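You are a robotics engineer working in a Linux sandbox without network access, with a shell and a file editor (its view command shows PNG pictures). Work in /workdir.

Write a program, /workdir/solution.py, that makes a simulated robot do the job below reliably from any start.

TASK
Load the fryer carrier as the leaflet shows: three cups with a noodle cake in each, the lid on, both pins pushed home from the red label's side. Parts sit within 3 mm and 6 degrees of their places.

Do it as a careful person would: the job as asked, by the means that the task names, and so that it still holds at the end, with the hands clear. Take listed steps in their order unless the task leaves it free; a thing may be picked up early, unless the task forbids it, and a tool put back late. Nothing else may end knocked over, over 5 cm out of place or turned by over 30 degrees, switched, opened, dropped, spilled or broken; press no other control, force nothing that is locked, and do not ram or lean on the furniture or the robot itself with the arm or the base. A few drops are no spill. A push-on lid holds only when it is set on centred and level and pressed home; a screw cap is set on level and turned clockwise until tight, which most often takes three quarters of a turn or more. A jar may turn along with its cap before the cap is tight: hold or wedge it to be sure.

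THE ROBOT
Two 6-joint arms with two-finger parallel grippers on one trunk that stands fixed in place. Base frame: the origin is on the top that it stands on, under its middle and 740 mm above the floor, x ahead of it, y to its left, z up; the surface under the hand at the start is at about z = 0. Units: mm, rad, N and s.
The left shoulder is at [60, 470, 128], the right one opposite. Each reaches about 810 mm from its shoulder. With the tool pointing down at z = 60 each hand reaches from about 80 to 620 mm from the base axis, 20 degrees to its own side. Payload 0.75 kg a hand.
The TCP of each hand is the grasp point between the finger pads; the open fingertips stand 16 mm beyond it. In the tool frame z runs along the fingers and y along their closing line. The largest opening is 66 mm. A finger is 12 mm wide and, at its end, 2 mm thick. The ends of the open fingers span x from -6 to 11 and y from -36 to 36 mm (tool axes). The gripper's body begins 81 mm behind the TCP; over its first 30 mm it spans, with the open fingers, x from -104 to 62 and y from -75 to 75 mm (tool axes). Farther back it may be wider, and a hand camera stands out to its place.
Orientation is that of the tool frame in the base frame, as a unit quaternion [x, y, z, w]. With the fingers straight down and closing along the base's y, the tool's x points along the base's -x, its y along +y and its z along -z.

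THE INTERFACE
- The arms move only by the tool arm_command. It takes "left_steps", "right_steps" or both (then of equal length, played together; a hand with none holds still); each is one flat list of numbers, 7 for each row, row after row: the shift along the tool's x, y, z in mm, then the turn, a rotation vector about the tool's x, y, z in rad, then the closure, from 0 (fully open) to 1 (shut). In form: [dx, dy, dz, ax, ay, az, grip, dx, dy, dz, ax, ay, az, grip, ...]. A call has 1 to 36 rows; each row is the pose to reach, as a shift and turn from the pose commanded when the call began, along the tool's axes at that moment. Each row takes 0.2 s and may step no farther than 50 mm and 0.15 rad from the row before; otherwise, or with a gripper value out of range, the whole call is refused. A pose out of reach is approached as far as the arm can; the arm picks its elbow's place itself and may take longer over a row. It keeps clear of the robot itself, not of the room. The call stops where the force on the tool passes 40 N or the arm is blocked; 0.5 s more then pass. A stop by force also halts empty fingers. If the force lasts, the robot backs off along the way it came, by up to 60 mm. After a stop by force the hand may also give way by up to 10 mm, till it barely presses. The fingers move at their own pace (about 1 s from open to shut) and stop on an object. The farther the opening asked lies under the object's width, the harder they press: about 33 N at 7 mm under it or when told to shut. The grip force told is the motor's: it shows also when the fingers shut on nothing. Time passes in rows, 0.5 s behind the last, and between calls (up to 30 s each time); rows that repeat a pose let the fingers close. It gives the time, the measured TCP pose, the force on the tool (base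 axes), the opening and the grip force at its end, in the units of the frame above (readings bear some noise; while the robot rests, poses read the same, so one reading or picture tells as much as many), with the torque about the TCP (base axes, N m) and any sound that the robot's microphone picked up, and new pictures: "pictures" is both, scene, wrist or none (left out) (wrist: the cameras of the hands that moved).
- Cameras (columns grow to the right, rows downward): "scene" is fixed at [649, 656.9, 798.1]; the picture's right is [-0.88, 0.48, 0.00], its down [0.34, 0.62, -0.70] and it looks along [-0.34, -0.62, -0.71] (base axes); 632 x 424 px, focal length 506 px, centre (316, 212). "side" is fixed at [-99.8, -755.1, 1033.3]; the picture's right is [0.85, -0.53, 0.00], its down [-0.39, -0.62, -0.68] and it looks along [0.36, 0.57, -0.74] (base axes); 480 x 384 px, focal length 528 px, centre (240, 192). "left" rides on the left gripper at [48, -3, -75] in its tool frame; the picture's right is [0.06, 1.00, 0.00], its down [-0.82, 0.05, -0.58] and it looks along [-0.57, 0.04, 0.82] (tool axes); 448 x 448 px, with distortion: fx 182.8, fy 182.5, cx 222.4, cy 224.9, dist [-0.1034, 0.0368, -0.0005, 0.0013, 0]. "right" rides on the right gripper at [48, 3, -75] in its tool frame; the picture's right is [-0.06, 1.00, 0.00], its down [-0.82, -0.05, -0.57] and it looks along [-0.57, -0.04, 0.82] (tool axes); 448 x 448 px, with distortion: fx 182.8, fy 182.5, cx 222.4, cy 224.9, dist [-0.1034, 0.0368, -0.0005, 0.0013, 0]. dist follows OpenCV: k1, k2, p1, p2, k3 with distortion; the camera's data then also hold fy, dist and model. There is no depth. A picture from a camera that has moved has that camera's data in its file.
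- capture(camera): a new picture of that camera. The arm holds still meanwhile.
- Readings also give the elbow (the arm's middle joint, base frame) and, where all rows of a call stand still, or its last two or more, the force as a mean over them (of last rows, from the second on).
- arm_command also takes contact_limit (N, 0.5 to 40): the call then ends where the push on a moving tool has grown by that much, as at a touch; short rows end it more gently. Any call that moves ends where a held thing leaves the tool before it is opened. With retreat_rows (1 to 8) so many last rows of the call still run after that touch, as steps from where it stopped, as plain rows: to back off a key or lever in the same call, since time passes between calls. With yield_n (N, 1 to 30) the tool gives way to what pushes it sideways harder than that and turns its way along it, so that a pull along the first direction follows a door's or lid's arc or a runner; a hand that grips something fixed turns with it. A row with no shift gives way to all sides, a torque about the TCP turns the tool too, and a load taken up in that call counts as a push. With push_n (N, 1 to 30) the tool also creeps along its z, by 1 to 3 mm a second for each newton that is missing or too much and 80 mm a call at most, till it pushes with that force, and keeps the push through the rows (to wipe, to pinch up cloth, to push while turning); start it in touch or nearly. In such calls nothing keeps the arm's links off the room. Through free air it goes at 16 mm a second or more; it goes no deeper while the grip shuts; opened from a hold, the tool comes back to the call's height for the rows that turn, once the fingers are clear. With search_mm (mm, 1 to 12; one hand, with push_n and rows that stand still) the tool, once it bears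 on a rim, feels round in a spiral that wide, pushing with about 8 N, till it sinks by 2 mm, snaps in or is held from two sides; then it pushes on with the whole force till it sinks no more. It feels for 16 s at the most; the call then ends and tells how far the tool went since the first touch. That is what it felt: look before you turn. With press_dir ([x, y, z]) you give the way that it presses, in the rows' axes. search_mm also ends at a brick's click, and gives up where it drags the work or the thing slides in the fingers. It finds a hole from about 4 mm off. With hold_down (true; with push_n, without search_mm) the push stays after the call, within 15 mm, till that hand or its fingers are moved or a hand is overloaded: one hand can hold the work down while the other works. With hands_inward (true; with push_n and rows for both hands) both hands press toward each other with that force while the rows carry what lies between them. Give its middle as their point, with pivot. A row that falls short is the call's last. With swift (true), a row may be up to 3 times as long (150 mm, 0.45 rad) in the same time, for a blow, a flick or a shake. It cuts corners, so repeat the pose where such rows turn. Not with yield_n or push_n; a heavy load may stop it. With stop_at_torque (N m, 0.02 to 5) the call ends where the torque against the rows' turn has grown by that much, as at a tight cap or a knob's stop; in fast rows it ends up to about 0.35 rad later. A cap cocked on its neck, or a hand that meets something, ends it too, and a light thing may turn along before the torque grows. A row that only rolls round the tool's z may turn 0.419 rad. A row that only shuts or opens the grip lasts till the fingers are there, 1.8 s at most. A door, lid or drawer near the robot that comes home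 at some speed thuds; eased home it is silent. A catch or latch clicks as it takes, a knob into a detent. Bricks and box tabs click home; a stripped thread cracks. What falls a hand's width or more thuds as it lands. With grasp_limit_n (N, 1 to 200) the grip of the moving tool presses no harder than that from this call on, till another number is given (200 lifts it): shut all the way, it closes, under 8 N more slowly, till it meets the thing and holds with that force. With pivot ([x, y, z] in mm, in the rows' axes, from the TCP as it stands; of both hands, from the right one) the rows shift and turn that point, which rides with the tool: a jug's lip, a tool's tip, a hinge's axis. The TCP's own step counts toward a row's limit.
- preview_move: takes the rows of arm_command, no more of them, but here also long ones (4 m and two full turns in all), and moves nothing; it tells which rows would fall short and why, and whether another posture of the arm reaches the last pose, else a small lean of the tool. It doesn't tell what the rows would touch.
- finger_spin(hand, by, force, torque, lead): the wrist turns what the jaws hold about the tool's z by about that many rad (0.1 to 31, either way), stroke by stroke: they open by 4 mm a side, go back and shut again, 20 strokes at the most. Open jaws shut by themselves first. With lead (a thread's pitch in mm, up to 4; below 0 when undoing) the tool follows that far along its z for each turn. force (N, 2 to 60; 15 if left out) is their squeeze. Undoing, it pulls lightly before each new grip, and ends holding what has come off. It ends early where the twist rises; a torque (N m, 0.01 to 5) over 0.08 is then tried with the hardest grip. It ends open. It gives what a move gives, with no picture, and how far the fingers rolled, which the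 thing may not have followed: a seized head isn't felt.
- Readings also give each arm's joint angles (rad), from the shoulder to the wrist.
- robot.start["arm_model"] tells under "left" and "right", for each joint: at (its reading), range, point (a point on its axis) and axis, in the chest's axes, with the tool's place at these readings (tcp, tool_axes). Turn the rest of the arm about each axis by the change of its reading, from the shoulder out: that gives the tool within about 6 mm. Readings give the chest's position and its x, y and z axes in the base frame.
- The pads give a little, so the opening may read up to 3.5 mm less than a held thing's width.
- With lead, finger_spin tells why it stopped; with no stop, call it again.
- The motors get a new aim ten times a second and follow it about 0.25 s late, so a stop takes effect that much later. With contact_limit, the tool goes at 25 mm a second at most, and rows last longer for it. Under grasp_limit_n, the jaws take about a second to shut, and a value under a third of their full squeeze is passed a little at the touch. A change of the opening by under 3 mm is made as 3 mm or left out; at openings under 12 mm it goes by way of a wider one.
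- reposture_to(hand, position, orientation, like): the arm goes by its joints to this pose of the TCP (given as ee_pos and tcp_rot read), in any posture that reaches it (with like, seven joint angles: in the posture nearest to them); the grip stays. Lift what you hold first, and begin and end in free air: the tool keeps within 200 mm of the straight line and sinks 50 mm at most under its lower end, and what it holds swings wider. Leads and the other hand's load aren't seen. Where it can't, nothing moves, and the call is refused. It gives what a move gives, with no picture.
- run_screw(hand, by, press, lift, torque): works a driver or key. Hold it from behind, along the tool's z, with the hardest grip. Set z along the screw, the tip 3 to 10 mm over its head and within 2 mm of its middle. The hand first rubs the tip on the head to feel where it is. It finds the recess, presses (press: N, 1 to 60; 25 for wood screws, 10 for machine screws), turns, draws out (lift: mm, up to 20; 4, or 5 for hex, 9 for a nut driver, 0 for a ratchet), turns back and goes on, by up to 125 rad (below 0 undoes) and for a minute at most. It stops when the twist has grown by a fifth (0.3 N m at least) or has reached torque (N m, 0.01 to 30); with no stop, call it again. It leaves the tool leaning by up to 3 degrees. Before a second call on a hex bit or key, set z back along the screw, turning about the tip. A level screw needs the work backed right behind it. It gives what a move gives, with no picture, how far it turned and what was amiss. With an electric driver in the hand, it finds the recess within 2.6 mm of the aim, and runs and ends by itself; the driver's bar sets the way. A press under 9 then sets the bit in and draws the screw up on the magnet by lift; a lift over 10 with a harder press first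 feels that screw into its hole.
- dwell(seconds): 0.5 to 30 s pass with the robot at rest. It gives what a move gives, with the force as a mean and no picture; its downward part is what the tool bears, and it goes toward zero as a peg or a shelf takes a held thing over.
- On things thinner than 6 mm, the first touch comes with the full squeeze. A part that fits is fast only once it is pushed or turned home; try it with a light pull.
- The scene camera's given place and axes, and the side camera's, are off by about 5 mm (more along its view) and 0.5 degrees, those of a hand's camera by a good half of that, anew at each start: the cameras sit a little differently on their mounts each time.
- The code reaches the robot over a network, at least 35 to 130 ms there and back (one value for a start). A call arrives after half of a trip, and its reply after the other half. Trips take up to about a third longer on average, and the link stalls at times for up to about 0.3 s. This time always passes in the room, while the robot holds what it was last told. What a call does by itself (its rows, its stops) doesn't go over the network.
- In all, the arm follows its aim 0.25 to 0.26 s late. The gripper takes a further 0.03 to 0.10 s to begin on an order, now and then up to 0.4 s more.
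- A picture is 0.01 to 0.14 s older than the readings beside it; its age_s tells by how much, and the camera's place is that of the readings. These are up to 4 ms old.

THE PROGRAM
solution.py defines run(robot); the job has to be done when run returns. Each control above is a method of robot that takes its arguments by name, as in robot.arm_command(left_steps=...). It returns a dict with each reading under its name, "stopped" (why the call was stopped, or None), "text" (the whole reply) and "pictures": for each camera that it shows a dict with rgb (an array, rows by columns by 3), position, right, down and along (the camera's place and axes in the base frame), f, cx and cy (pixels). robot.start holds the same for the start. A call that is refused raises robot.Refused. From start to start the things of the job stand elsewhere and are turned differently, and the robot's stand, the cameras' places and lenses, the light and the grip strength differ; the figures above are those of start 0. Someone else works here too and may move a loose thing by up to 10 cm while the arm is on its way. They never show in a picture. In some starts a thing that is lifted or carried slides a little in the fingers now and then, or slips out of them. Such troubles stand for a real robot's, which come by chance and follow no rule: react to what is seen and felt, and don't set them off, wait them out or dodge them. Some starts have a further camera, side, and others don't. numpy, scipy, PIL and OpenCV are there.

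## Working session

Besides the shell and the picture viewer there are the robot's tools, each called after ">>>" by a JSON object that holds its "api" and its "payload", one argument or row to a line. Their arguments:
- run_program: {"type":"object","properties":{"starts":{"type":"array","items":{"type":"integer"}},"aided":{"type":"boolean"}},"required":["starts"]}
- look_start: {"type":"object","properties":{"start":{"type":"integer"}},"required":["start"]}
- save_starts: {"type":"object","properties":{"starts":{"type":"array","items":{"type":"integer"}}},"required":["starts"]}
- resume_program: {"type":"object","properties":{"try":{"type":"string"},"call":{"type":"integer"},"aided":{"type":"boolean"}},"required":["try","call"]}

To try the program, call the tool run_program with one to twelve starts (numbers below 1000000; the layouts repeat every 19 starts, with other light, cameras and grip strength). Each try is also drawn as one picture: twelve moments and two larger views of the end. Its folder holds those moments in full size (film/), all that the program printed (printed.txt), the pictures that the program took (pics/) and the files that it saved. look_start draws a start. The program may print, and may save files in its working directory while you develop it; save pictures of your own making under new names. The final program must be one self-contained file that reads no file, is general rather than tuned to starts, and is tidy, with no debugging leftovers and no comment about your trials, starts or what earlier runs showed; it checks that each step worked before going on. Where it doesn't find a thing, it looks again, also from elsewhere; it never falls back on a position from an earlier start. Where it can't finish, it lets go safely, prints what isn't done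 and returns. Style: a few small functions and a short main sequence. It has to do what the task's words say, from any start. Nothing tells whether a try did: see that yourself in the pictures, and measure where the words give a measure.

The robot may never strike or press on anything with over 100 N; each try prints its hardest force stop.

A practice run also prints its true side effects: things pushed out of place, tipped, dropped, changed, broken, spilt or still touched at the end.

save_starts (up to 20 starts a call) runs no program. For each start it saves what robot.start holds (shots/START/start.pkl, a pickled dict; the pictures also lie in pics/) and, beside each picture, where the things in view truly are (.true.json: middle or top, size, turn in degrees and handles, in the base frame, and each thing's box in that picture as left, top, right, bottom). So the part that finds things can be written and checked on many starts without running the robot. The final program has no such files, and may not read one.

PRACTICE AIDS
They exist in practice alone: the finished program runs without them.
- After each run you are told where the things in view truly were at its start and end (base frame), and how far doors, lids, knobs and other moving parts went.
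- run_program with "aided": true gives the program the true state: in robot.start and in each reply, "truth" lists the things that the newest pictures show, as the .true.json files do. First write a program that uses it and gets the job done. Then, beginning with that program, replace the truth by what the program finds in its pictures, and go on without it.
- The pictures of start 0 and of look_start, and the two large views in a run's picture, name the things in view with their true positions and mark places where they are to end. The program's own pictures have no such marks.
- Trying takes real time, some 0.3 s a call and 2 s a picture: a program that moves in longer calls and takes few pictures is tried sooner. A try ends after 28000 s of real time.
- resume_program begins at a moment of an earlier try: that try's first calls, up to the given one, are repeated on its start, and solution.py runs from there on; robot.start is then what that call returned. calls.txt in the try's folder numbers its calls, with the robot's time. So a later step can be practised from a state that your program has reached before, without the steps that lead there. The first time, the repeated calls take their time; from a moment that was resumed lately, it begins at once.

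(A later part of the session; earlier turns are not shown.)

```bash
cd /workdir && cat src/p7_moves.py
```

```text
# ---------------------------------------------------------------- choosing grasps

# Height and heading of the pinch on the part, the least and the most gap of fingers that hold it, the openings
# asked for around it and on it, the force limit, and the height over its seat at which the part is lined up.
Grasp = collections.namedtuple("Grasp", "height heading least most opening closing force entry")
GRASPS = {CUP: Grasp(33, 0, 49, 60, OPEN, 0, 22, 20), CAKE: Grasp(27, 0, 35, 42.8, OPEN, 41, 7.9, 46),
          LID: Grasp(17, np.pi / 2, 10, 21, 40, 0, 200, 31), PIN: Grasp(1.5, 0, 12, 23, 31, 0, 200, 0)}
PINCH, TIPS = frame((2.5, 0, 10)), frame(FINGER[1] * (1, 0, 1))
PITCHES = (0.05, 0.25, 0.45, 0.62, 0.78, 0.9)
# A way to have a part at its goal, and a plan to pick a part up for that way.
Way = collections.namedtuple("Way", "cost arm grip spot tilt roll brace", defaults=(None, 0, 0, None))
Plan = collections.namedtuple("Plan", "cost way thing grip")


def grip_on(kind, pitch, reverse=False):
    """The tool's pose in the part's frame."""
    return hand_down((0, 0, GRASPS[kind].height), GRASPS[kind].heading + np.pi * reverse, pitch) @ inv(PINCH)


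def cramp(arm, pose, hull):
    """How much the hand crowds the foot and the shoulder of its own arm."""
    foot = distance_to(hull, drum(108, 0, 98, *arm.shoulder[:2])).min()
    shoulder = norm((carry(pose, [(0, 50, -100), (0, -50, -100)]) - arm.shoulder)[:, :2], axis=1).min()
    return max(10 - foot, 0) / 3 + max(148 - shoulder, 0) / 2


def effort(cell, arm, pose, gap, ignore=(), lean=False):
    """How awkward a pose of the hand is; infinite where it can't be taken. With lean it may be tilted to reach."""
    stretch = arm.stretch(pose)
    joints = arm.solve(pose) if 150 < stretch < STRETCH + (70 if lean else -5) and pose[2, 2] < -0.5 else None
    if joints is None or joints[4] < 0.2 or arm.solve(raised(pose, CRUISE - pose[2, 3]), joints) is None:
        return np.inf
    hull = arm.hull(joints, gap)
    room = min(cell.clearance(hull, ignore), carry(pose, HAND_BODY)[:, 2].min())
    if room < 1:
        return np.inf
    reach = max(stretch - 520, 0) / 30 + max(stretch - STRETCH, 0) / 4
    wrist = abs(joints[3]) + 4 * max(0.6 - joints[4], 0) + (joints[5] / 2.7) ** 6
    doubt = sum(2 * np.exp(-norm(joints - posture) ** 2 / 0.25) for posture in arm.troubled)
    return 10 / room + cramp(arm, pose, hull) + reach + wrist + doubt + np.arccos(-pose[2, 2])


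def best_turn(cell, arm, thing, pose, grip, lean=False):
    """The easiest way to have the part at a pose with this grip: its effort, and the part's turn about its axis."""
    turns = [flat(0, 0, 0, 2 * np.pi * k / thing.kind.turns) for k in range(thing.kind.turns)]
    if lean and thing.kind is PIN:
        turns += [frame(turn=(roll, 0, 0)) for roll in (-0.2, -0.1, 0.1, 0.2)]
    gap = GRASPS[thing.kind].opening
    return cheapest((effort(cell, arm, pose @ turn @ grip, gap, [thing], lean) + 25 * abs(turn[2, 1]), turn)
                    for turn in turns)


def holds_on(cell, kind):
    """Each arm with each grip that it may take on a part."""
    pitches = (-0.45, -0.25) * (kind is PIN) + PITCHES
    return [(arm, grip_on(kind, pitch, reverse)) for arm in cell.arms for pitch in pitches
            for reverse in {False, kind is PIN}]


def ways_to(cell, thing, spot, holds, tilt=0):
    pose = spot @ thing.kind.resting(tilt)
    ways = [Way(best_turn(cell, arm, thing, pose, grip)[0], arm, grip, spot, tilt) for arm, grip in holds]
    return [way for way in ways if way.cost < np.inf]


def plan_pick(cell, thing, pose, ways):
    best = Plan(np.inf, None, thing, None)
    for way in sorted(ways, key=lambda way: way.cost):
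        if way.cost < best.cost:
            cost, turn = best_turn(cell, way.arm, thing, pose, way.grip, lean=True)
            best = cheapest([best, Plan(way.cost + cost, way, thing, turn @ way.grip)])
    return best


def free_spots(cell, thing):
    """Bare places for the part, first those that both arms reach best."""
    places = sorted(itertools.product(range(70, 500, 30), range(-300, 301, 30)),
                    key=lambda place: max(norm(place - arm.shoulder[:2]) for arm in cell.arms))
    for place, yaw in itertools.product(places, thing.kind.yaws(0, np.pi / 4)):
        if cell.room_for(thing.kind, flat(*place, 0, yaw), [thing]) > 25:
            yield flat(*place, 0, yaw)


def plan_relay(cell, things, ways):
    """The pick that brings a part to a spot from which it can go one of the ways; its cost is that of both moves."""
    options, kind = [], things[0].kind
    for spot in itertools.islice(free_spots(cell, things[0]), 400):
        onward = plan_pick(cell, things[0], spot @ kind.resting(), ways).cost
        if onward < np.inf:
            there = ways_to(cell, things[0], spot, holds_on(cell, kind))
            plan = cheapest(plan_pick(cell, thing, thing.pose(), there) for thing in things)
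            options.append(plan._replace(cost=plan.cost + onward))
        if len(options) >= 16:
            break
    return cheapest(options)


def plan_turn(cell, thing):
    """The pick that sets a tipped part upright or, where there is none, lays it so that there is."""
    holds = [(arm, grip_on(thing.kind, side * pitch)) for arm in cell.arms for side in (1, -1)
             for pitch in (0.62, 0.78, 0.95, LYING, 2.2, 2.5)]
    spots = list(itertools.islice(free_spots(cell, thing), 0, 40, 10))
    upright, lying = [way for spot in spots for way in ways_to(cell, thing, spot, holds)], []
    plan = plan_pick(cell, thing, thing.pose(), upright)
    for spot, yaw in itertools.product(spots if plan.cost > 8 else (), thing.kind.yaws(LYING, np.pi / 3)):
        spot = spot @ flat(0, 0, 0, yaw)
        onward = plan_pick(cell, thing, spot @ thing.kind.resting(LYING), upright).cost
        if onward < 8:
            lying += [way._replace(cost=way.cost + onward) for way in ways_to(cell, thing, spot, holds, LYING)]
    return cheapest([plan, plan_pick(cell, thing, thing.pose(), lying)])


# ---------------------------------------------------------------- handling

def yellow_share(view, thing, height=CAKE_HEIGHT, radius=12):
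    """How yellow the view is along a ring round a thing's upright."""
    ring = carry(inv(view.camera()) @ thing.pose(), circle(np.array((0, 0, height)), radius)[:, :3])
    shown = view.shows(ring)
    return view.colour("yellow")[view.cells(ring[shown])].mean() if shown.mean() > 0.5 else 0


def is_holding(arm, view):
    """The gap tells, but not of a cake: the fingers are not shut on it, which would crush it."""
    if arm.load.kind is CAKE:
        return yellow_share(view, arm.load) > 0.5
    return GRASPS[arm.load.kind].least < arm.gap < GRASPS[arm.load.kind].most


def check_load(cell, arm, view, play=(0.4, 0.4, 0.4), sliding=3):
    """Measure how the part sits in the fingers: as grasped or slid down, unless a turn fits clearly better."""
    thing, guess, fits = arm.load, arm.pose() @ arm.grasped, []
    pinch, down = inv(arm.grasped) @ PINCH, np.r_[guess[2, :3], 0, 0, 0]
    for margin, cov in ((0, moved_spread(pinch, spread(play, (1, 0.7, 1))) + sliding ** 2 * np.outer(down, down)),
                        (0.12, moved_spread(pinch, spread((7, 0.4, 7), (1, 15, 1))))):
        pose, fit = cell.measure(view, thing, guess, cov)
        mostly_hidden = fit.length < 60
        if (not margin) if mostly_hidden else fit:
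            fits.append((margin - fit.score, margin, inv(arm.pose()) @ pose))
    if not fits or not is_holding(arm, view):
        raise Setback(f"the {thing.kind.name} has slipped")
    _, turned, thing.seat = cheapest(fits)
    if turned or not sliding:
        arm.grasped = thing.seat


def look(cell, arm, thing, shift=4, degrees=2):
    """Check the hand's load and the place of a thing on the table in a new picture."""
    view = cell.capture(arm)
    if arm.load:
        check_load(cell, arm, view)
    if shown_length(view, thing) > 5 and not (cell.observe(view, thing, shift, degrees)
                                              or cell.observe(view, thing, 12, 8)):
        thing.lose()
        raise Setback(f"the {thing.kind.name} is not where it was")
    return view


def lower(arm, pose, within=1.5):
    """Go down to a pose without overshooting it; False if the hand is held up."""
    if arm.pose()[2, 3] > pose[2, 3] + 12:
        arm.slide(raised(pose, 7), 6)
    for _ in range(4):
        arm.slide(pose, 4)
        if arm.pose()[2, 3] < pose[2, 3] + within:
            return True
    return False


def pick(cell, plan):
    arm, thing, grasp = plan.way.arm, plan.thing, GRASPS[plan.thing.kind]
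    over = carry(thing.pose(), thing.kind.points)[:, 2].max() - (thing.pose() @ plan.grip @ PINCH)[2, 3] + 18
    cell.go_above(arm, thing.pose() @ plan.grip)
    arm.set_fingers(grasp.opening)
    planned = thing.pose()
    look(cell, arm, thing, 6, 4)
    arm.slide(raised(thing.pose() @ plan.grip, over + 15), 20)
    look(cell, arm, thing)
    pose = thing.pose() @ plan.grip
    moved = norm((thing.pose() - planned)[:3, 3])
    if moved > 15 or moved > 3 and effort(cell, arm, pose, arm.gap, [thing], True) == np.inf:
        raise Setback(f"the {thing.kind.name} needs another grasp")
    arm.settle(raised(pose, over), (1.5, 1.5, 4))
    if not lower(arm, pose, 2):
        raise Setback(f"the hand doesn't get down to the {thing.kind.name}")
    arm.settle(pose, (2, 2, 2), 3)
    arm.set_fingers(grasp.closing, grasp.force)
    if not grasp.least < arm.gap < grasp.most:
        raise Setback(f"the {thing.kind.name} was missed")
    arm.load, arm.grasped = thing, twist(step_of(inv(arm.pose()) @ pose) * (1, 0, 1, 0, 1, 0)) @ inv(plan.way.grip)
    thing.attach(arm, arm.grasped)
    arm.setbacks = 0
    check_load(cell, arm, cell.capture(arm), (1.5, 0.4, 1), 0)
    arm.rise(pose[2, 3] + 40, 8)


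def feel_in(arm, pose):
    """Go down to a pose just inside an opening, circling where the part is held up on the rim."""
    for radius in (2, 3.5):
        arm.slide(pose, 3)
        if arm.pose()[2, 3] > pose[2, 3] + 3.5:
            arm.wiggle(radius)
        if arm.pose()[2, 3] <= pose[2, 3] + 3.5:
            return True
    return False


def let_go(arm):
    grasp = GRASPS[arm.load.kind]
    arm.set_fingers(grasp.opening)
    if grasp.most + 7 < arm.gap < grasp.opening - 5:
        arm.set_fingers(arm.gap - 3)
    arm.load = None
    arm.rise(arm.pose()[2, 3] + 65)


def put_down(cell, arm, spot, tilt=0):
    thing, pose = arm.load, spot @ arm.load.kind.resting(tilt)
    pose = pose @ best_turn(cell, arm, thing, pose, inv(thing.seat))[1]
    cell.go_above(arm, pose @ inv(thing.seat))
    arm.slide(raised(pose @ inv(thing.seat), 30), 15)
    with contextlib.suppress(Setback):
        check_load(cell, arm, cell.capture(arm))
    lower(arm, raised(pose @ inv(thing.seat), -0.5))
    thing.put(spot, 4, 3, tilt)
    let_go(arm)


def move(cell, plan):
    if not plan.way:
        raise Setback(f"no way to move the {plan.thing.kind.name}")
    pick(cell, plan)
    put_down(cell, plan.way.arm, plan.way.spot, plan.way.tilt)


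def empty_hand(cell, arm):
    """Set the arm's load down on the nearest bare place."""
    if arm.load:
        spots = sorted(free_spots(cell, arm.load), key=lambda spot: norm((spot - arm.pose())[:2, 3]))
        for tilt, spot in itertools.product((0, LYING), spots):
            if cheapest(ways_to(cell, arm.load, spot, [(arm, inv(arm.load.seat))], tilt))[0] < 5:
                return put_down(cell, arm, spot, tilt)
        raise Setback(f"no room to set the {arm.load.kind.name} down")


def stand_up(cell, thing):
    """Turn a part that fell until it is seen to stand upright."""
    for _ in range(4):
        examine(cell, thing)
        if not thing.found:
            break
        if not thing.tilt:
            thing.dropped = False
            return
        move(cell, plan_turn(cell, thing))
    raise Setback(f"the {thing.kind.name} doesn't stand upright")


def fetch(cell, kind, ways_for):
    """Get a part into a hand, held for one of the ways that ways_for(holds) gives; returns that way."""
    for arm in cell.arms:
        if arm.load and arm.load.kind is kind and not arm.load.dropped and arm.setbacks < 2:
            if ways := ways_for([(arm, inv(arm.load.seat))]):
                return cheapest(ways)
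        empty_hand(cell, arm)
    loose = cell.loose(kind)
    for thing in loose:
        if thing.dropped:
            stand_up(cell, thing)
    ways = ways_for(holds_on(cell, kind))
    if not loose or not ways:
        raise Setback(f"the {kind.name}'s place is out of reach" if loose else f"no {kind.name} is found")
    plan = cheapest(plan_pick(cell, thing, thing.pose(), ways) for thing in loose)
    if plan.cost > cheapest(ways).cost + 4 and (relay := plan_relay(cell, loose, ways))[0] + 1.5 < plan.cost:
        move(cell, relay)
        plan = plan_pick(cell, relay.thing, relay.thing.pose(), ways)
    if not plan.way:
        raise Setback(f"no way to reach the {kind.name}")
    pick(cell, plan)
    return plan.way
```

```bash
cd /workdir && cat src/p4_arm.py src/p5_cell.py
```

```text
# ---------------------------------------------------------------- arms

JOINTS = [0, 1, 3, 4, 5, 6]
STRETCH = 585
OPEN = 66.0


class Arm:
    """Kinematics with the learnt errors, and moves that allow for the joints' friction."""

    def __init__(self, cell, side):
        self.cell, self.side, self.belief = cell, side, cell.belief
        model, chest = cell.reply["arm_model"][side], np.array(cell.reply["chest position"])
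        self.zero = np.array(model["at"])[JOINTS]
        self.limits = np.array(model["range"])[JOINTS] + (0.1, -0.1)
        self.pivots = np.array(model["point"])[JOINTS] + chest
        self.axes = np.array([axis / norm(axis) for axis in np.array(model["axis"])[JOINTS]])
        self.rest = frame(model["tcp"] + chest, turn_of(np.array(model["tool_axes"]).T))
        self.shoulder, self.wrist_length = self.pivots[1], norm(self.rest[:3, 3] - self.pivots[4])
        self.given_mount = inv(self.chain(self.joints)[0]) @ given_pose(cell.reply["pictures"][side])
        degrees = np.radians([1, 1.2, 1.2, 3, 3, 3] + [0.35] * 6 + [0.4] * 3)
        self.slot = self.belief.add(np.zeros(21), np.r_[degrees, 3, 3, 3, np.radians([0.3] * 3)])
        self.play, self.opening, self.load, self.bracing = np.zeros(6), OPEN, None, False
        self.grasped, self.setbacks, self.troubled = None, 0, []

    @property
    def joints(self):
        return np.array(self.cell.reply[self.side + "_joint angles"])[JOINTS]

    @property
    def gap(self):
        return self.cell.reply[self.side + "_finger_gap"]

    def chain(self, joints):
        """The ideal arm's tool pose, its Jacobian, and a point on each joint's axis."""
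        pose, axes, pivots = np.eye(4), [], []
        for axis, pivot, angle in zip(self.axes, self.pivots, joints - self.zero):
            axes.append(pose[:3, :3] @ axis)
            pivots.append(carry(pose, pivot))
            joint = frame(turn=axis * angle)
            joint[:3, 3] = pivot - joint[:3, :3] @ pivot
            pose = pose @ joint
        pose = pose @ self.rest
        return pose, np.vstack([np.cross(axes, pose[:3, 3] - pivots).T, np.transpose(axes)]), pivots

    def error(self, joints, state=None):
        """How far the joints truly stand from their readings: offset, scale and sag."""
        learnt = (self.belief.state if state is None else state)[self.slot]
        error = learnt[:6] + learnt[6:12] * (joints - (1, 0.3, 1.3, 0, 1.5, 0.5))
        error[[1, 2, 4]] += learnt[12:15] * np.sin(np.cumsum(joints[[1, 2, 4]]))
        return error

    def tool(self, joints, state=None):
        return self.chain(joints + self.error(joints, state))[0]

    def pose(self):
        return self.tool(self.joints)

    def mount(self, state=None):
        return self.given_mount @ twist((self.belief.state if state is None else state)[self.slot[15:]])

    def hull(self, joints, gap):
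        """Spheres around the hand and the forearm: a centre and a radius each."""
        tool, _, pivots = self.chain(joints + self.error(joints))
        hand = carry(tool, hand_points(round(gap)))
        links = path([pivots[2], pivots[4], carry(tool, (0, 0, -115))], 35)[:, :3]
        return np.vstack([np.c_[hand, np.zeros(len(hand))], np.c_[links, np.full(len(links), 42)]])

    def stretch(self, pose):
        return norm(carry(pose, (0, 0, -self.wrist_length)) - self.shoulder)

    def bearing(self, point):
        return np.arctan2(point[1] - self.shoulder[1], point[0] - self.shoulder[0])

    def lean_into_reach(self, pose):
        """The pose with its fingers swung outward just enough to be reached."""
        bearing = self.bearing(pose[:3, 3])
        axis = np.array((np.sin(bearing), -np.cos(bearing), 0))
        for lean in np.radians(np.arange(0, 60, 0.5)):
            leaning = frame(turn=axis * lean) @ pose
            leaning[:3, 3] = pose[:3, 3]
            if self.stretch(leaning) <= STRETCH:
                return leaning
        return pose

    def solve(self, pose, near=None):
        """Joint readings that bring the tool to the pose, or None."""
        pose = self.lean_into_reach(pose)
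        joints = np.array((self.bearing(pose[:3, 3]) * self.axes[0, 2], 0.2, 1.4, 0, 1.5, 0))
        if near is None:
            joints[5] = step_of(inv(self.chain(joints)[0]) @ pose)[5] * np.sign(self.chain(joints)[1][5, 5]) * -1
        else:
            joints = near + self.error(near)
        for _ in range(25):
            reached, jacobian, _ = self.chain(joints)
            step = np.linalg.solve(jacobian, gap_between(pose, reached))
            joints = joints + step * min(1, 0.4 / (abs(step).max() + 1e-12))
            if abs(step).max() < 1e-4:
                if near is None:
                    joints[5] = (joints[5] + np.pi) % (2 * np.pi) - np.pi
                joints = joints - self.error(joints - self.error(joints))
                return joints if (joints > self.limits[:, 0]).all() and (joints < self.limits[:, 1]).all() else None
        return None

    def softness(self, joints):
        """How far the command lies beyond the joints: by their sag, and either way by their friction."""
        lever = abs(self.chain(joints)[1][2, 1]) / 300
        return np.array([(0, 15 - 17 * lever, 0, 0, -4, 0), (2.2, 6.5 + 7.5 * lever, 8, 2.5, 3.5, 3.5)]) / 1000

    def send(self, rows, **options):
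        closure = float(np.clip(1 - self.opening / OPEN, 0, 1))
        numbers = [float(number) for row in rows for number in (*row, closure)]
        self.cell.moved_last = self
        self.cell.reply = self.cell.robot.arm_command(**{self.side + "_steps": numbers}, **options)
        return self.cell.reply["stopped"]

    def follow(self, course):
        """Run through joint readings, a row each."""
        while course:
            start = before = self.joints
            play, (sag, friction) = self.play, self.softness(start)
            back, rows = inv(self.chain(start + sag + play * friction)[0]), []
            while course and len(rows) < 34 and (not rows or norm(rows[-1][3:]) < 2.4):
                joints, course = course[0], course[1:]
                play, (sag, friction) = np.clip(play + (joints - before) / 0.0012, -1, 1), self.softness(joints)
                target = step_of(back @ self.chain(joints + sag + play * friction)[0])
                last, before = rows[-1] if rows else np.zeros(6), joints
                parts = int(max(norm((target - last)[:3]) / 48, norm((target - last)[3:]) / 0.145)) + 1
                rows += list(np.linspace(last, target, parts + 1)[1:])
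            stopped = self.send(rows + rows[-1:])
            moved, short = self.joints - start, (before - self.joints) / friction
            slid = (abs(moved) > 0.0025) & (moved * play > 0)
            self.play = np.clip(play + short * np.where(slid, 0.4, 1), -1, 1)
            self.belief.loosen(self.slot[:6], np.radians(0.06) * np.sqrt(abs(moved)))
            if stopped:
                self.play = np.zeros(6)
                raise Setback(f"the {self.side} arm {stopped}")

    def line_to(self, pose, pace):
        """The joint readings on the straight way to a pose, pace mm apart; None where it is out of reach."""
        start, course = self.pose(), [self.joints]
        way = gap_between(pose, start)
        count = int(max(norm(way[:3]) / pace, norm(way[3:]) / 0.1)) + 1
        for share in np.arange(1, count + 1) / count:
            between = frame(turn=share * way[3:]) @ start
            between[:3, 3] = start[:3, 3] + share * way[:3]
            course.append(self.solve(between, course[-1]))
            if course[-1] is None:
                return None
        return course[1:]

    def slide(self, pose, pace=12.0):
        course = self.line_to(pose, pace)
        if not course:
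            raise Setback("the way is out of reach")
        self.follow(course)

    def settle(self, pose, within, tries=8, point=(0, 0, 0)):
        """Go to the pose until a point of the tool is off by less than within, given along each base axis."""
        pose = self.lean_into_reach(pose)
        for _ in range(tries):
            miss = carry(pose, point) - carry(self.pose(), point)
            if norm(miss / within) < 1 and norm(gap_between(pose, self.pose())[3:]) < 0.025:
                return True
            self.slide(pose)
        return False

    def rise(self, height, pace=15.0):
        """Go up to a height: straight or, where the arm can't, by its shoulder."""
        pose = raised(self.pose(), height - self.pose()[2, 3])
        for _ in range(3):
            if self.pose()[2, 3] < height - 12:
                by_shoulder = [self.joints - (0, 0.05 * k, 0, 0, 0, 0) for k in range(1, 5)]
                self.follow(self.line_to(pose, pace) or by_shoulder)

    def wiggle(self, radius):
        """Go round a small level circle, keeping whatever push the hand has."""
        pose, angles = self.pose(), np.linspace(0, 2 * np.pi, 10)
        poses = [flat(radius * np.cos(a), radius * np.sin(a)) @ pose for a in angles] + [pose]
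        self.follow([joints for pose in poses if (joints := self.solve(pose, self.joints)) is not None])

    def set_fingers(self, opening, force=200):
        self.opening = opening
        if self.send([np.zeros(6)] * 4, grasp_limit_n=force):
            self.send([np.zeros(6)] * 3)


# ---------------------------------------------------------------- the robot and its table

CRUISE, DRAWN_IN = 165, (-0.45, 2.0, 1.59)


def fit_noise(kind, pose):
    """What a fit may be off by although the outline lies on the edges. A cake's size tells little of its distance."""
    noise = spread(0.3, 0.1) + moved_spread(pose, spread((0.1, 0.1, 0.4), (0.2, 0.2, 0.05)))
    if kind is CAKE:
        sight = np.r_[carry(pose, (0, 0, CAKE_HEIGHT / 2)), 0, 0, 0]
        noise += 0.04 * np.outer(sight, sight) + moved_spread(pose, spread(1.0, (3, 3, 0)))
    if kind in (DISH, LEAFLET):
        noise += moved_spread(pose, spread(4, 1.5))
    return noise


def room_between(spheres, others):
    """The room between two arms' hulls, less a margin."""
    return (cdist(spheres[:, :3], others[:, :3]) - spheres[:, 3:] - others[:, 3]).min() - 15


class Cell:
    """The robot, its latest reply, and the things around it."""

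    def __init__(self, robot):
        self.robot, self.reply, self.belief = robot, robot.start, Belief()
        self.arms = [Arm(self, side) for side in ("left", "right")]
        self.fixed_cameras = [name for name in ("scene", "side") if name in robot.start["pictures"]]
        self.gains = {name: white_balance(picture) for name, picture in robot.start["pictures"].items()}
        self.fixtures = drum(44, 0, 85) + drum(25, 0, 800)
        for arm in self.arms:
            self.fixtures += drum(105, 0, 22, *arm.shoulder[:2]) + drum(70, 0, 90, *arm.shoulder[:2])
        kinds = [CARRIER, LEAFLET, LID, DISH, *[CAKE] * 3, *[CUP] * 3, *[PIN] * 2]
        self.things = [Thing(self.belief, kind) for kind in kinds]
        self.carrier, self.carrier_drawn, self.moved_last = self.things[0], False, self.arms[0]

    def known(self, kind=None):
        return [thing for thing in self.things if thing.found and kind in (None, thing.kind)
                and (thing.holder is not self.carrier or self.carrier.found)]

    def loose(self, kind):
        return [thing for thing in self.known(kind) if not thing.holder]

    def missing(self, kind):
        return [thing for thing in self.things if thing.kind is kind and not thing.found]

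    def other(self, arm):
        return self.arms[arm is self.arms[0]]

    def nearest_arm(self, pose):
        return min(self.arms, key=lambda arm: norm(pose[:3, 3] - arm.shoulder))

    def capture(self, camera):
        arm = camera if isinstance(camera, Arm) else None
        name = arm.side if arm else camera
        hands = [other.pose() for other in self.arms if other is not arm]
        return View(self.robot.capture(camera=name)["pictures"][name], arm, self.gains[name], hands)

    def outline_of(self, thing, view):
        """The thing's outline as a function of its pose in the view, less what other things hide."""
        camera = view.camera()
        others = [(inv(other.pose()) @ camera, other.kind.blocks) for other in self.known()
                  if other is not thing and other.kind is not DISH]
        others += [(inv(hand) @ camera, HAND) for hand in view.hands]

        def outline_at(pose):
            outline = thing.kind.outline(inv(pose)[:3, 3])
            for to_other, blocks in others:
                outline = outline[~hidden(carry(to_other @ pose, outline[:, :3]), to_other[:3, 3], blocks, 1.0)]
            return outline
        return outline_at

    def observe(self, view, thing, shift=4, degrees=2):
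        """Fit a loose thing that may have moved by so much, and learn from the fit if it is good."""
        def seen(state):
            return inv(view.camera(state)) @ thing.pose(state)

        slots, guess = np.r_[view.arm.slot, thing.slot], seen(self.belief.state)
        noise = fit_noise(thing.kind, guess)
        still = self.belief.expected_spread(seen, slots, noise)
        moved = still + moved_spread(inv(view.camera()) @ thing.spot(), spread((shift, shift, 0), (0, 0, degrees)))
        fit = view.fit(self.outline_of(thing, view), thing.kind.layer, guess, moved)
        if fit:
            told = fit.information @ step_of(fit.pose @ inv(guess)) + fit.evidence
            if told @ (inv(inv(moved) + fit.information) - inv(inv(still) + fit.information)) @ told > 10:
                thing.loosen(2 * shift, 2 * degrees)
            self.belief.learn(seen, slots, noise, fit)
        return fit

    def measure(self, view, thing, pose, cov):
        """Fit a thing near a pose in the base frame; returns the fitted pose and the fit."""
        camera = view.camera()
        guess = inv(camera) @ pose
        moved, noise = moved_spread(guess, cov), fit_noise(thing.kind, guess)
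        fit = view.fit(self.outline_of(thing, view), thing.kind.layer, guess, moved + noise)
        step = moved @ inv(moved + noise) @ step_of(fit.pose @ inv(guess))
        return camera @ twist(step) @ guess, fit

    def clearance(self, spheres, ignore=(), axes=3):
        """The least room between some spheres and what stands on the table or sits in the carrier."""
        points, radii = spheres[:, :3], spheres[:, 3]
        rooms = [60, (distance_to(points, self.fixtures, axes) - radii).min()]
        for thing in self.known():
            local = carry(inv(thing.pose()), points)
            near = (norm(local, axis=1) - radii).min() < thing.kind.radius + 60
            if near and thing not in ignore and thing.holder not in self.arms:
                rooms.append((distance_to(local, thing.kind.blocks, axes) - radii).min())
        return min(rooms)

    def room_for(self, kind, pose, ignore=()):
        """The room around a thing's footprint."""
        points = carry(pose, kind.points)
        return self.clearance(np.c_[points, np.zeros(len(points))], ignore, 2)

    def room_on(self, arm, course):
        """The least room that the arm and its load have along a course of joint readings."""
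        other, rooms = self.other(arm), []
        for joints in course:
            spheres = arm.hull(joints, arm.gap)
            if arm.load:
                load = carry(arm.tool(joints) @ arm.load.seat, arm.load.kind.points)
                spheres = np.vstack([spheres, np.c_[load, np.zeros(len(load))]])
            rooms += [self.clearance(spheres), room_between(spheres, other.hull(other.joints, other.gap))]
        return min(rooms)

    def travel(self, arm, pose):
        """Go over the things to a pose high above the table, drawing in as far as the way needs."""
        arm.rise(CRUISE - 10, 25)
        start, goal = arm.joints, arm.solve(pose)
        if goal is None:
            raise Setback("a place is out of reach")
        sweep = abs(goal - start)
        count = int(max(sweep[:3].max() / 0.06, (sweep[5] + sweep[0]) / 0.11, sweep.max() / 0.11)) + 2
        shares = (1 - np.cos(np.arange(1, count + 1) / count * np.pi)) / 2
        enough = min(20, self.room_on(arm, [start, goal]) - 3)
        options = []
        for draw_in in (min(0.3, 0.3 * sweep[0]), 0.5, 0.8, 1):
            course = [start + share * (goal - start) for share in shares]
            for joints, share in zip(course, shares):
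                joints[[1, 2, 4]] += draw_in * np.sin(np.pi * share) * (DRAWN_IN - joints[[1, 2, 4]])
            options.append((self.room_on(arm, course[::2]), course))
            if options[-1][0] > enough:
                break
        arm.follow(max(options, key=lambda option: option[0])[1])

    def park(self, arm):
        pose = hand_down((arm.shoulder[0] + 250, arm.shoulder[1], 230), 0)
        if norm(gap_between(pose, arm.pose())[:3]) > 40:
            self.travel(arm, pose)

    def go_above(self, arm, pose):
        """Bring the arm over a pose, with the other arm out of the way unless it holds the carrier."""
        if not self.other(arm).bracing:
            self.park(self.other(arm))
        self.travel(arm, raised(pose, max(CRUISE - pose[2, 3], 0)))


def find_fingers(cell, arm, view):
    """Learn where the camera sits on the hand from the fingers' outline."""
    def seen(state):
        return inv(arm.mount(state))

    view.masked[:] = False
    outline, noise = finger_outline(arm.gap), spread(0.3, 0.02)
    cov = cell.belief.expected_spread(seen, arm.slot, noise)
    fit = view.fit(lambda pose: outline, "plain", seen(None), cov)
    if fit.score > 0.65:
        cell.belief.learn(seen, arm.slot, noise, fit)
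    return fit.score > 0.65
```

```bash
cd /workdir && cat lg.sh; cat rv.py; cat br.py; cat dev.py; cat build.sh
```

```text
#!/bin/bash
# lg.sh RUN FROM TO : log lines between two call numbers
awk -v a=$2 -v b=$3 '{ if (match($0,/\[[0-9]+\]/)) c=substr($0,RSTART+1,RLENGTH-2)+0; if (c>=a && c<=b) print }' runs/$1/log.txt | cut -c1-${4:-200}
import sys,pickle,numpy as np,cv2
from tools import *
def rec(run): return pickle.load(open(f'/workdir/runs/{run}/rec.pkl','rb'))
if __name__=='__main__':
    R=rec(sys.argv[1]); ims=[]
    for k in sys.argv[2:]:
        n,a,r=R[int(k)]
        for c,p in r['pictures'].items():
            im=p['rgb'].copy()
            if c in('left','right'): im=up(im[90:340,80:370],1.6)
            cv2.putText(im,f'{k} {c}',(4,16),0,.5,(255,255,0),1); ims.append(im)
    save('v/r.png',grid(ims,3))
import sys,glob,pickle,os,re,numpy as np
for d in sorted(glob.glob('/workdir/runs/'+sys.argv[1])):
    if not os.path.exists(d+'/rec.pkl'): continue
    L=open(d+'/log.txt').read(); R=pickle.load(open(d+'/rec.pkl','rb'))
    feeds=[(int(a),b,c) for a,b,c in re.findall(r'feed \[(\d+)\] (\S+) (\S+)',L)]
    H=[i for i,r in enumerate(R) if r[1].get('hold_down')]
    def car(i,step=1):
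        while 0<=i<len(R):
            c=[t for t in R[i][2].get('truth') or [] if 'fryer' in t['name']]
            if c and R[i][2].get('pictures'): return c[0]
            i+=step
    for k,i in enumerate(H):
        c=car(i); side='left' if 'left_steps' in R[i][1] else 'right'
        if not c: continue
        a=np.radians(c['yaw']+90); M=np.array([[np.cos(a),np.sin(a)],[-np.sin(a),np.cos(a)]])
        p=M@(np.array(R[i][2][side+'_ee_pos'][:2])-c['centre'][:2])+(74.5,0)
        f=[x for x in feeds if i<x[0]<(H[k+1] if k+1<len(H) else 1e9)]
        if not f: continue
        o='right' if side=='left' else 'left'
        q=M@(np.array(R[f[0][0]-1][2][o+'_ee_pos'][:2])-c['centre'][:2])+(74.5,0)
        e=car(f[0][0])
        print(os.path.basename(d),side,'brace y %.0f post %.0f dist %.0f'%(p[1],q[1],abs(p[1]-np.sign(q[1])*112)),'turn %.0f'%(e['yaw']-c['yaw']),'shift %.0f'%np.linalg.norm(np.subtract(e['centre'],c['centre'])),[x[1:] for x in f])
# ---- development aids
import pickle, time as _time, builtins, sys, os, inspect
REC=[]; OVER=[0]; QUIET=[False]; MOVES=[]; CAMS={}; TRUTH=[None]; CELL=[None]
LOG=open('log.txt','w'); T0=_time.process_time()
def print(*a,**k):
    if not QUIET[0]: builtins.print(*a,**k,file=LOG,flush=True)
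    if a and str(a[0]).startswith(('Setback','Not done','CRASH')): builtins.print('[%d]'%(len(REC)-1),*[str(x)[:150] for x in a])
    if a and str(a[0]).startswith('Done') and not QUIET[0]: builtins.print('   call',len(REC)-1,'cpu %.0f'%(_time.process_time()-T0),tr(),file=LOG,flush=True)
def tr(): return ' '.join('%s(%d,%d,%d|%d,%d)'%(t['name'][-4:].strip(),*t['centre'],t['yaw'],t['tilt']) for t in TRUTH[0] or [] if t['centre'][2]>24 and 'leaf' not in t['name'])
class Tap:
    def __init__(s,robot):
        s.robot=robot; s.start=robot.start; s.Refused=robot.Refused; s.n=0; s.pre=[]
        if robot.start.get('time_s',1)>0.01 and os.path.exists('/workdir/resume.txt'):
            run,n=open('/workdir/resume.txt').read().split()
            s.pre=pickle.load(open(f'/workdir/runs/{run}/rec.pkl','rb'))[:int(n)+1]; s.start=s.pre[0][2]
        if os.path.exists('/workdir/restart.txt'): s.start=pickle.load(open('/workdir/shots/%s/start.pkl'%open('/workdir/restart.txt').read().strip(),'rb'))
        REC.append(('start',{},s.start)); TRUTH[0]=s.start.get('truth')
    def __getattr__(s,name):
        f=getattr(s.robot,name)
        def call(**k):
            s.n+=1; QUIET[0]=s.n<len(s.pre)
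            if QUIET[0]: assert s.pre[s.n][0]==name,('desync',s.n)
            r=s.pre[s.n][2] if QUIET[0] else f(**k); REC.append((name,k,r))
            if r.get('truth') and r.get('pictures'): TRUTH[0]=r['truth']
            x=[l[:200] for l in r['text'].split('\n') if not l.startswith(('left_','right_','chest','time','truth','left joints','right joints','pictures','stops so far','taken'))]
            if x or r['stopped']: print('   [%d]'%s.n,x or r['stopped'])
            return r
        return call
np.set_printoptions(precision=1,suppress=True,linewidth=200)
def show(e): return '%s %s'%(np.round(e[:3],1),np.round(np.degrees(e[3:]),1))
_follow=Arm.follow
def follow_logged(self,course):
    q0,p0=self.joints,self.play.copy()
    try: _follow(self,course)
    finally: MOVES.append((len(REC)-1,self.side,q0,p0,np.array(course),self.joints,self.softness(self.joints)))
Arm.follow=follow_logged
_settle=Arm.settle
def settle_logged(self,pose,*a,**k):
    n=len(REC); r=_settle(self,pose,*a,**k); print('  settle',r,len(REC)-n,show(gap_between(self.pose(),pose))); return r
Arm.settle=settle_logged
_fing=Arm.set_fingers
def fing_logged(self,o,*a):
    _fing(self,o,*a)
    if o==0 or abs(self.gap-o)>2: print('  fingers [%d]'%(len(REC)-1),self.side,o,self.gap,self.cell.reply[self.side+'_finger_force'])
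Arm.set_fingers=fing_logged
_lower=lower
def lower(arm,pose,*a):
    n=len(REC); r=_lower(arm,pose,*a); print('  lower [%d]'%(len(REC)-1),r,len(REC)-n,show(gap_between(arm.pose(),pose)),arm.cell.reply[arm.side+'_force']); return r
_feel=feel_in
def feel_in(arm,pose):
    n=len(REC); r=_feel(arm,pose); print('  feel [%d]'%(len(REC)-1),r,len(REC)-n,show(gap_between(arm.pose(),pose)),arm.cell.reply[arm.side+'_force']); return r
_feed=feed_pin
def feed_pin(cell,arm,y,roll,lift):
    r=_feed(cell,arm,y,roll,lift); print('  feed [%d]'%(len(REC)-1),lift,'%.1f'%r); return r
_across=look_across
def look_across(cell,arm):
    p=arm.load.pose(); _across(cell,arm); q=arm.load.pose(); T=[t for t in TRUTH[0] or [] if 'pin' in t['name'] and norm(t['centre']-p[:3,3])<30]
    print('  across [%d]'%(len(REC)-1),'z,slope %.1f %.1f -> %.1f %.1f'%(carry(p,(17,0,0))[2],np.degrees(p[2,0]),carry(q,(17,0,0))[2],np.degrees(q[2,0])),[(t['centre'][2],t['tilt']) for t in T])
_chk=check_load
def check_load(cell,arm,view,*a):
    g=arm.grasped; _chk(cell,arm,view,*a); e=step_of(inv(PINCH)@arm.load.seat@inv(g)@PINCH)
    print('  load [%d]'%(len(REC)-1),arm.load.kind.name,'ref' if a else 'TURNED' if g is not arm.grasped else '',show(e))
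_ys=yellow_share
def yellow_share(view,cake,*a):
    r=_ys(view,cake,*a); print('  yellow',len(a),'%.2f'%r); return r
def entry_truth(arm,tag):
    if not (arm.load and arm.load.kind in (CAKE,CUP) and TRUTH[0]): return
    cell=arm.cell; cell.robot.capture(camera=arm.side); p=carry(arm.load.pose(),(0,0,18 if arm.load.kind is CAKE else 23)); C=cell.carrier.pose()
    near=lambda w:min([t for t in TRUTH[0] if w in t['name']],key=lambda t:norm((t['centre']-p)[:2]),default=None)
    y=min(WELLS,key=lambda y:norm((carry(C,(0,y,0))-p)[:2])); me=near('noodle' if arm.load.kind is CAKE else 'cup')
    if not me or not near('fryer') or not near('cup'): return
    well=carry(truth_pose(near('fryer'))[1],(0,y,0)); tgt=np.array(near('cup')['centre']) if arm.load.kind is CAKE else well
    ty=arm.pose()[:2,1]; ty/=norm(ty); M=np.array([[-ty[1],ty[0]],ty])
    print('  ENTRY',tag,arm.load.kind.name,arm.side,'%.2f'%np.arccos(-arm.pose()[2,2]),*['%.1f'%v for v in (*M@(p-carry(C,(0,y,0)))[:2],*M@(me['centre']-tgt)[:2],*M@(tgt-well)[:2],me['centre'][2]-p[2],me['tilt'])])
def settle_entry(self,pose,*a,**k):
    r=settle_logged(self,pose,*a,**k)
    if a[1:]==(10,): entry_truth(self,'a')
    return r
Arm.settle=settle_entry
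_oc=off_centre
def off_centre(cell,view,cup):
    r=_oc(cell,view,cup); p=carry(cup.pose(),(0,0,23))
    T=[min([t for t in TRUTH[0] or [] if x in t['name']],key=lambda t:norm(t['centre']-p),default={'centre':p})['centre'] for x in ('noodle','cup')]
    print('  OFF [%d]'%(len(REC)-1),'%.1f'%norm(r),(cup.pose()[:3,:3]@r)[:2],np.subtract(*T)[:2]); return r
_pe=pin_effort
def pin_effort(cell,posts,shift):
    r=_pe(cell,posts,shift); print('  pin_effort',shift,'%.1f'%r); return r
_pick=pick
def pick(cell,plan):
    g=plan.thing.pose()@plan.grip
    print('PICK [%d]'%(len(REC)-1),plan.thing.kind.name,plan.way.arm.side,'cost %.1f'%plan.cost,g[:3,3],'pitch %.2f'%np.arccos(-g[2,2]),plan.way.arm.solve(g)); return _pick(cell,plan)
_capture=Cell.capture
def capture_logged(self,c):
    v=_capture(self,c); v.call=len(REC)-1; return v
Cell.capture=capture_logged
_fit=View.fit
def fit_logged(self,outline_at,layer,guess,cov):
    f=_fit(self,outline_at,layer,guess,cov)
    fr=sys._getframe(1); th=fr.f_locals.get('thing'); name=th.kind.name if th else '-'
    cam=self.camera(); OVER[0]+=1; call=getattr(self,'call',0); CAMS[call]=cam
    print('  fit %d [%d] %s %s %.2f len %d moved %s at %s'%(OVER[0],call,fr.f_code.co_name[:4],name,f.score,f.length,show(gap_between(cam@f.pose,cam@guess)),np.round((cam@f.pose)[:3,3],1)))
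    if QUIET[0]: return f
    im=cv2.resize(self.picture['rgb'],None,fx=2,fy=2,interpolation=cv2.INTER_CUBIC)
    o=outline_at(f.pose); X=carry(f.pose,o[:,:3])
    for u in self.project(X[self.shows(X)]): cv2.circle(im,tuple(int(v) for v in np.round(u*2+.5)),1,(255,0,255),-1)
    cv2.putText(im,'%d %s %.2f'%(OVER[0],name,f.score),(5,25),0,.8,(255,255,0),2)
    os.makedirs('ov',exist_ok=True); cv2.imwrite('ov/%03d.jpg'%OVER[0],im[:700,:,::-1] if self.arm else im[:,:,::-1],[1,80])
    return f
View.fit=fit_logged
def truth_pose(t):
    n=t['name']; c=np.array(t['centre']); a=np.radians(t['yaw'])
    if 'fryer' in n: return CARRIER,flat(c[0],c[1],0,a+np.pi/2)@flat(-74.5,0)
    if 'cup' in n: return CUP,flat(c[0],c[1],c[2]-23)
    if 'noodle' in n: return CAKE,flat(c[0],c[1],c[2]-18)
    if 'lid' in n: return LID,flat(c[0],c[1],c[2]-15.5,a+np.pi/2)
    if 'pin' in n: return PIN,flat(c[0],c[1],c[2],a+np.pi/2)@flat(-17,0)
    if 'dish' in n: return DISH,flat(c[0],c[1],0,a+np.pi/2)
    if 'leaflet' in n: return LEAFLET,flat(c[0],c[1],0,a+np.pi/2)
    return None,None
if os.path.exists('/workdir/stub_identify'):
    def identify(cell,views,kinds=None):
        T=[t for v in views for t in REC[v.call][2].get('truth',[])]
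        for t in T[::-1]:
            k,p=truth_pose(t)
            free=[x for x in cell.things if x.kind is k and not x.found]
            if k in kinds and free and p[2,3]<12 and all(norm((o.pose()-p)[:2,3])>20 for o in cell.known(k)): free[0].put(p,4,3)
_confirm=confirm
def confirm(cell,views,thing,pose):
    q=QUIET[0]; QUIET[0]=q or thing.dropped
    r=_confirm(cell,views,thing,pose); QUIET[0]=q; T=[truth_pose(t) for v in views for t in REC[v.call][2].get('truth',[])] if len(REC)>1 else []
    e=min([(norm((thing.pose()-p)[:2,3]),np.degrees(yaw_of(thing.pose()@inv(p)))) for k,p in T if k is thing.kind],default=(-1,0))
    print('CONFIRM [%d]'%(len(REC)-1),thing.kind.name,thing.found,'sure' if r else '',pose[:2,3],thing.pose()[:2,3],'%.0f'%np.degrees(yaw_of(thing.pose())),'err %.1f %.0f'%e if thing.found else '','tilt %.1f'%thing.tilt); return r
_lo=looks_open
def looks_open(*a):
    r=_lo(*a); r and print('  open',a[2]>0,'%.1f'%r); return r
_run=run
if os.path.exists('/workdir/restart.txt'):
    _ready=get_ready
    def get_ready(cell): cell.reply=cell.robot.dwell(seconds=.5); _ready(cell)
_cell=Cell.__init__
def cell_init(self,r): _cell(self,r); CELL[0]=self
Cell.__init__=cell_init
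def run(robot):
    try: _run(Tap(robot))
    except Exception:
        import traceback; print('CRASH',traceback.format_exc().strip().split('\n')[-1]); print(traceback.format_exc())
    finally:
        import resource; print('rss',resource.getrusage(0).ru_maxrss//1024)
        pickle.dump(REC,open('rec.pkl','wb')); pickle.dump((MOVES,CAMS,CELL[0].belief.state),open('moves.pkl','wb'))
if os.path.exists('/workdir/survey_only'):
    def _run(robot):
        cell=Cell(robot)
        for arm in cell.arms: find_fingers(cell, arm, View(robot.start["pictures"][arm.side], arm))
        get_ready(cell)
#!/bin/bash
cd /workdir; cat src/p*.py "$@" > solution.py; python3 -c "import ast;ast.parse(open('solution.py').read())"
```

```bash
cd /workdir && ./lg.sh 048_start132 325 440 170 | grep -v "^  fit.* meas" | head -170
```

```text
  load [325] pin  [-0.   0.  -0.3] [-0.2  0.  -0. ]
  fit 189 [325] obse carrier 0.76 len 543 moved [-0.2 -0.1 -0.7] [-0.   0.   0.1] at [373.3  35.   -0.7]
  feed [325] 2 0.8
  settle True 2 [ 0.2 -1.5 -0.3] [-0.1 -0.2  0.2]
  load [328] pin  [-0.   0.  -0.3] [-0.2  0.1 -0.2]
  fit 192 [328] obse carrier 0.77 len 447 moved [-0.6 -0.2 -0.6] [-0.   0.1 -0. ] at [373.   34.8  -0.6]
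  fit 193 [329] obse carrier 0.64 len 231 moved [-1.   1.6  0.2] [ 0.2 -0.3 -0.4] at [372.6  36.7   0.2]
  across [329] z,slope 68.4 0.2 -> 68.1 1.3 [(69.0, 0)]
  settle True 3 [ 0.1  0.5 -0.3] [-0.2  0.1  0.1]
  load [335] pin  [-0.   0.  -0.3] [-0.2 -0.1  0. ]
  fit 197 [335] obse carrier 0.76 len 541 moved [-0.   0.4  0.1] [ 0.1 -0.   0. ] at [373.3  35.6   0.1]
  load [338] pin  [-0.   0.  -0.3] [-0.2 -0.1  0.1]
  fit 200 [338] obse carrier 0.76 len 538 moved [-0.1  0.3  0.5] [0.1 0.  0.1] at [373.2  35.6   0.5]
  feed [338] -2 0.5
  settle True 3 [-1.4 -0.6 -1.1] [-0.1  0.1  0.1]
  load [342] pin  [ 0.   0.  -0.5] [-0.1  0.   0.1]
  fit 203 [342] obse carrier 0.75 len 432 moved [-0.7 -0.1 -0.2] [ 0.   0.  -0.1] at [372.5  35.2  -0.2]
  fit 204 [343] obse carrier 0.64 len 235 moved [-0.6  1.5  0.3] [ 0.2 -0.3 -0.3] at [372.6  36.7   0.3]
  across [343] z,slope 65.5 -1.5 -> 65.1 -0.5 [(65.0, 1)]
  settle True 7 [-0.2 -0.5 -0. ] [-0.  -0.3  0.2]
  load [353] pin  [-0.   0.  -0.3] [-0.3  0.1 -0. ]
  fit 208 [353] obse carrier 0.75 len 463 moved [ 0.7 -0.4 -0. ] [ 0. -0.  0.] at [373.8  35.   -0. ]
  load [356] pin  [ 0.   0.  -0.3] [-0.3  0.1 -0. ]
  fit 211 [356] obse carrier 0.76 len 512 moved [0.2 0.1 0.2] [ 0.1 -0.   0. ] at [373.3  35.5   0.2]
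  load [359] pin  [-0.   0.  -0.2] [-0.2  0.1 -0. ]
  fit 214 [359] obse carrier 0.75 len 506 moved [0.2 0.6 0.2] [ 0.1 -0.   0. ] at [373.3  36.    0.2]
  load [362] pin  [ 0.   0.  -0.2] [-0.3  0.1  0.1]
  fit 217 [362] obse carrier 0.75 len 431 moved [1.6 0.  0.1] [ 0.1 -0.   0.6] at [374.7  35.4   0.1]
  feed [362] 4 2.1
  settle True 3 [ 0.7 -0.4  0.5] [-0.  -0.2  0.1]
  load [366] pin  [ 0.   0.  -0.4] [-0.3 -0.4  0.1]
  fit 220 [366] obse carrier 0.76 len 502 moved [-0.3 -0.2  0.1] [ 0.1 -0.   0.3] at [374.4  35.1   0.1]
  fit 221 [367] obse carrier 0.64 len 228 moved [-2.   1.2  0.4] [ 0.2 -0.3 -0.6] at [372.6  36.4   0.4]
  across [367] z,slope 73.3 -0.3 -> 71.4 -10.1 [(73.0, 1)]
  settle True 6 [-0.2 -0.5 -0.6] [-0.2 -0.3  0.3]
  load [376] pin  [-0.   0.  -0.4] [-0.2  0.1 -0.1]
  fit 225 [376] obse carrier 0.75 len 535 moved [ 0.6 -0.6  0.1] [-0. -0. -0.] at [374.7  34.7   0.1]
  load [379] pin  [-0.   0.  -0.4] [-0.1 -0.1  0.1]
  fit 228 [379] obse carrier 0.75 len 571 moved [-0.6  0.2 -0.1] [ 0.  -0.1  0.1] at [373.7  35.3  -0.1]
  load [382] pin  [ 0.   0.  -0.3] [-0.1  0.   0.1]
  fit 231 [382] obse carrier 0.75 len 562 moved [-0.4  0.4  0.3] [ 0. -0.  0.] at [373.7  35.6   0.3]
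  load [385] pin  [ 0.   0.  -0.2] [-0.2  0.1 -0. ]
  fit 234 [385] obse carrier 0.75 len 573 moved [ 0.1 -0.3 -0.7] [-0.  -0.   0.2] at [374.2  34.9  -0.7]
  load [388] pin  [ 0.   0.  -0.2] [-0.2  0.1  0. ]
  fit 237 [388] obse carrier 0.75 len 517 moved [0.6 0.6 0. ] [ 0.1 -0.1  0.3] at [374.7  35.7   0. ]
  load [391] pin  [0.1 0.  0.2] [ 0.   0.1 -0. ]
  fit 240 [391] obse carrier 0.74 len 447 moved [ 4.9 -0.  -0.1] [ 0.  -0.1  2.4] at [379.2  35.2  -0.1]
  load [394] pin  [0.1 0.1 0.3] [ 0.   0.1 -0.1]
  fit 243 [394] obse carrier 0.76 len 439 moved [ 5.7  0.3 -0. ] [ 0.1 -0.1  2. ] at [384.8  35.5  -0. ]
  feed [394] -4 12.1
  fit 244 [405] obse carrier 0.76 len 530 moved [ 0.1 -0.2  1.2] [ 0.2 -0.4  0.1] at [384.7  35.3   1.2]
  fit 245 [407] obse carrier 0.76 len 556 moved [-0.5  0.4  0.1] [ 0.1 -0.2 -0. ] at [383.9  35.5   0.1]
  settle True 6 [-0.7  0.4 -0.4] [-0.   0.1  0.2]
  lower [415] True 2 [-1.1 -0.7  0.1] [ 0.  0. -0.] [0.9, 0.5, 5.9]
  settle True 3 [-1.   0.6 -0.4] [-0.1 -0.1  0.2]
  fingers [419] right 0 63.9 33.1
  fit 246 [423] obse carrier 0.74 len 556 moved [0.2 0.6 0.6] [ 0.2 -0.3  0.3] at [384.4  35.6   0.6]
  yellow 2 1.00
Setback: the pin is not home
  pin_effort [0. 0. 0.] 10.4
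Setback: a pin is out of reach
  pin_effort [0. 0. 0.] 10.4
Setback: a pin is out of reach
  pin_effort [0. 0. 0.] 10.4
Setback: a pin is out of reach
  pin_effort [0. 0. 0.] 10.4
Setback: a pin is out of reach
  pin_effort [0. 0. 0.] 10.4
Setback: a pin is out of reach
  pin_effort [0. 0. 0.] 10.4
Setback: a pin is out of reach
Not done: pin 1, pin 2
rss 349
```

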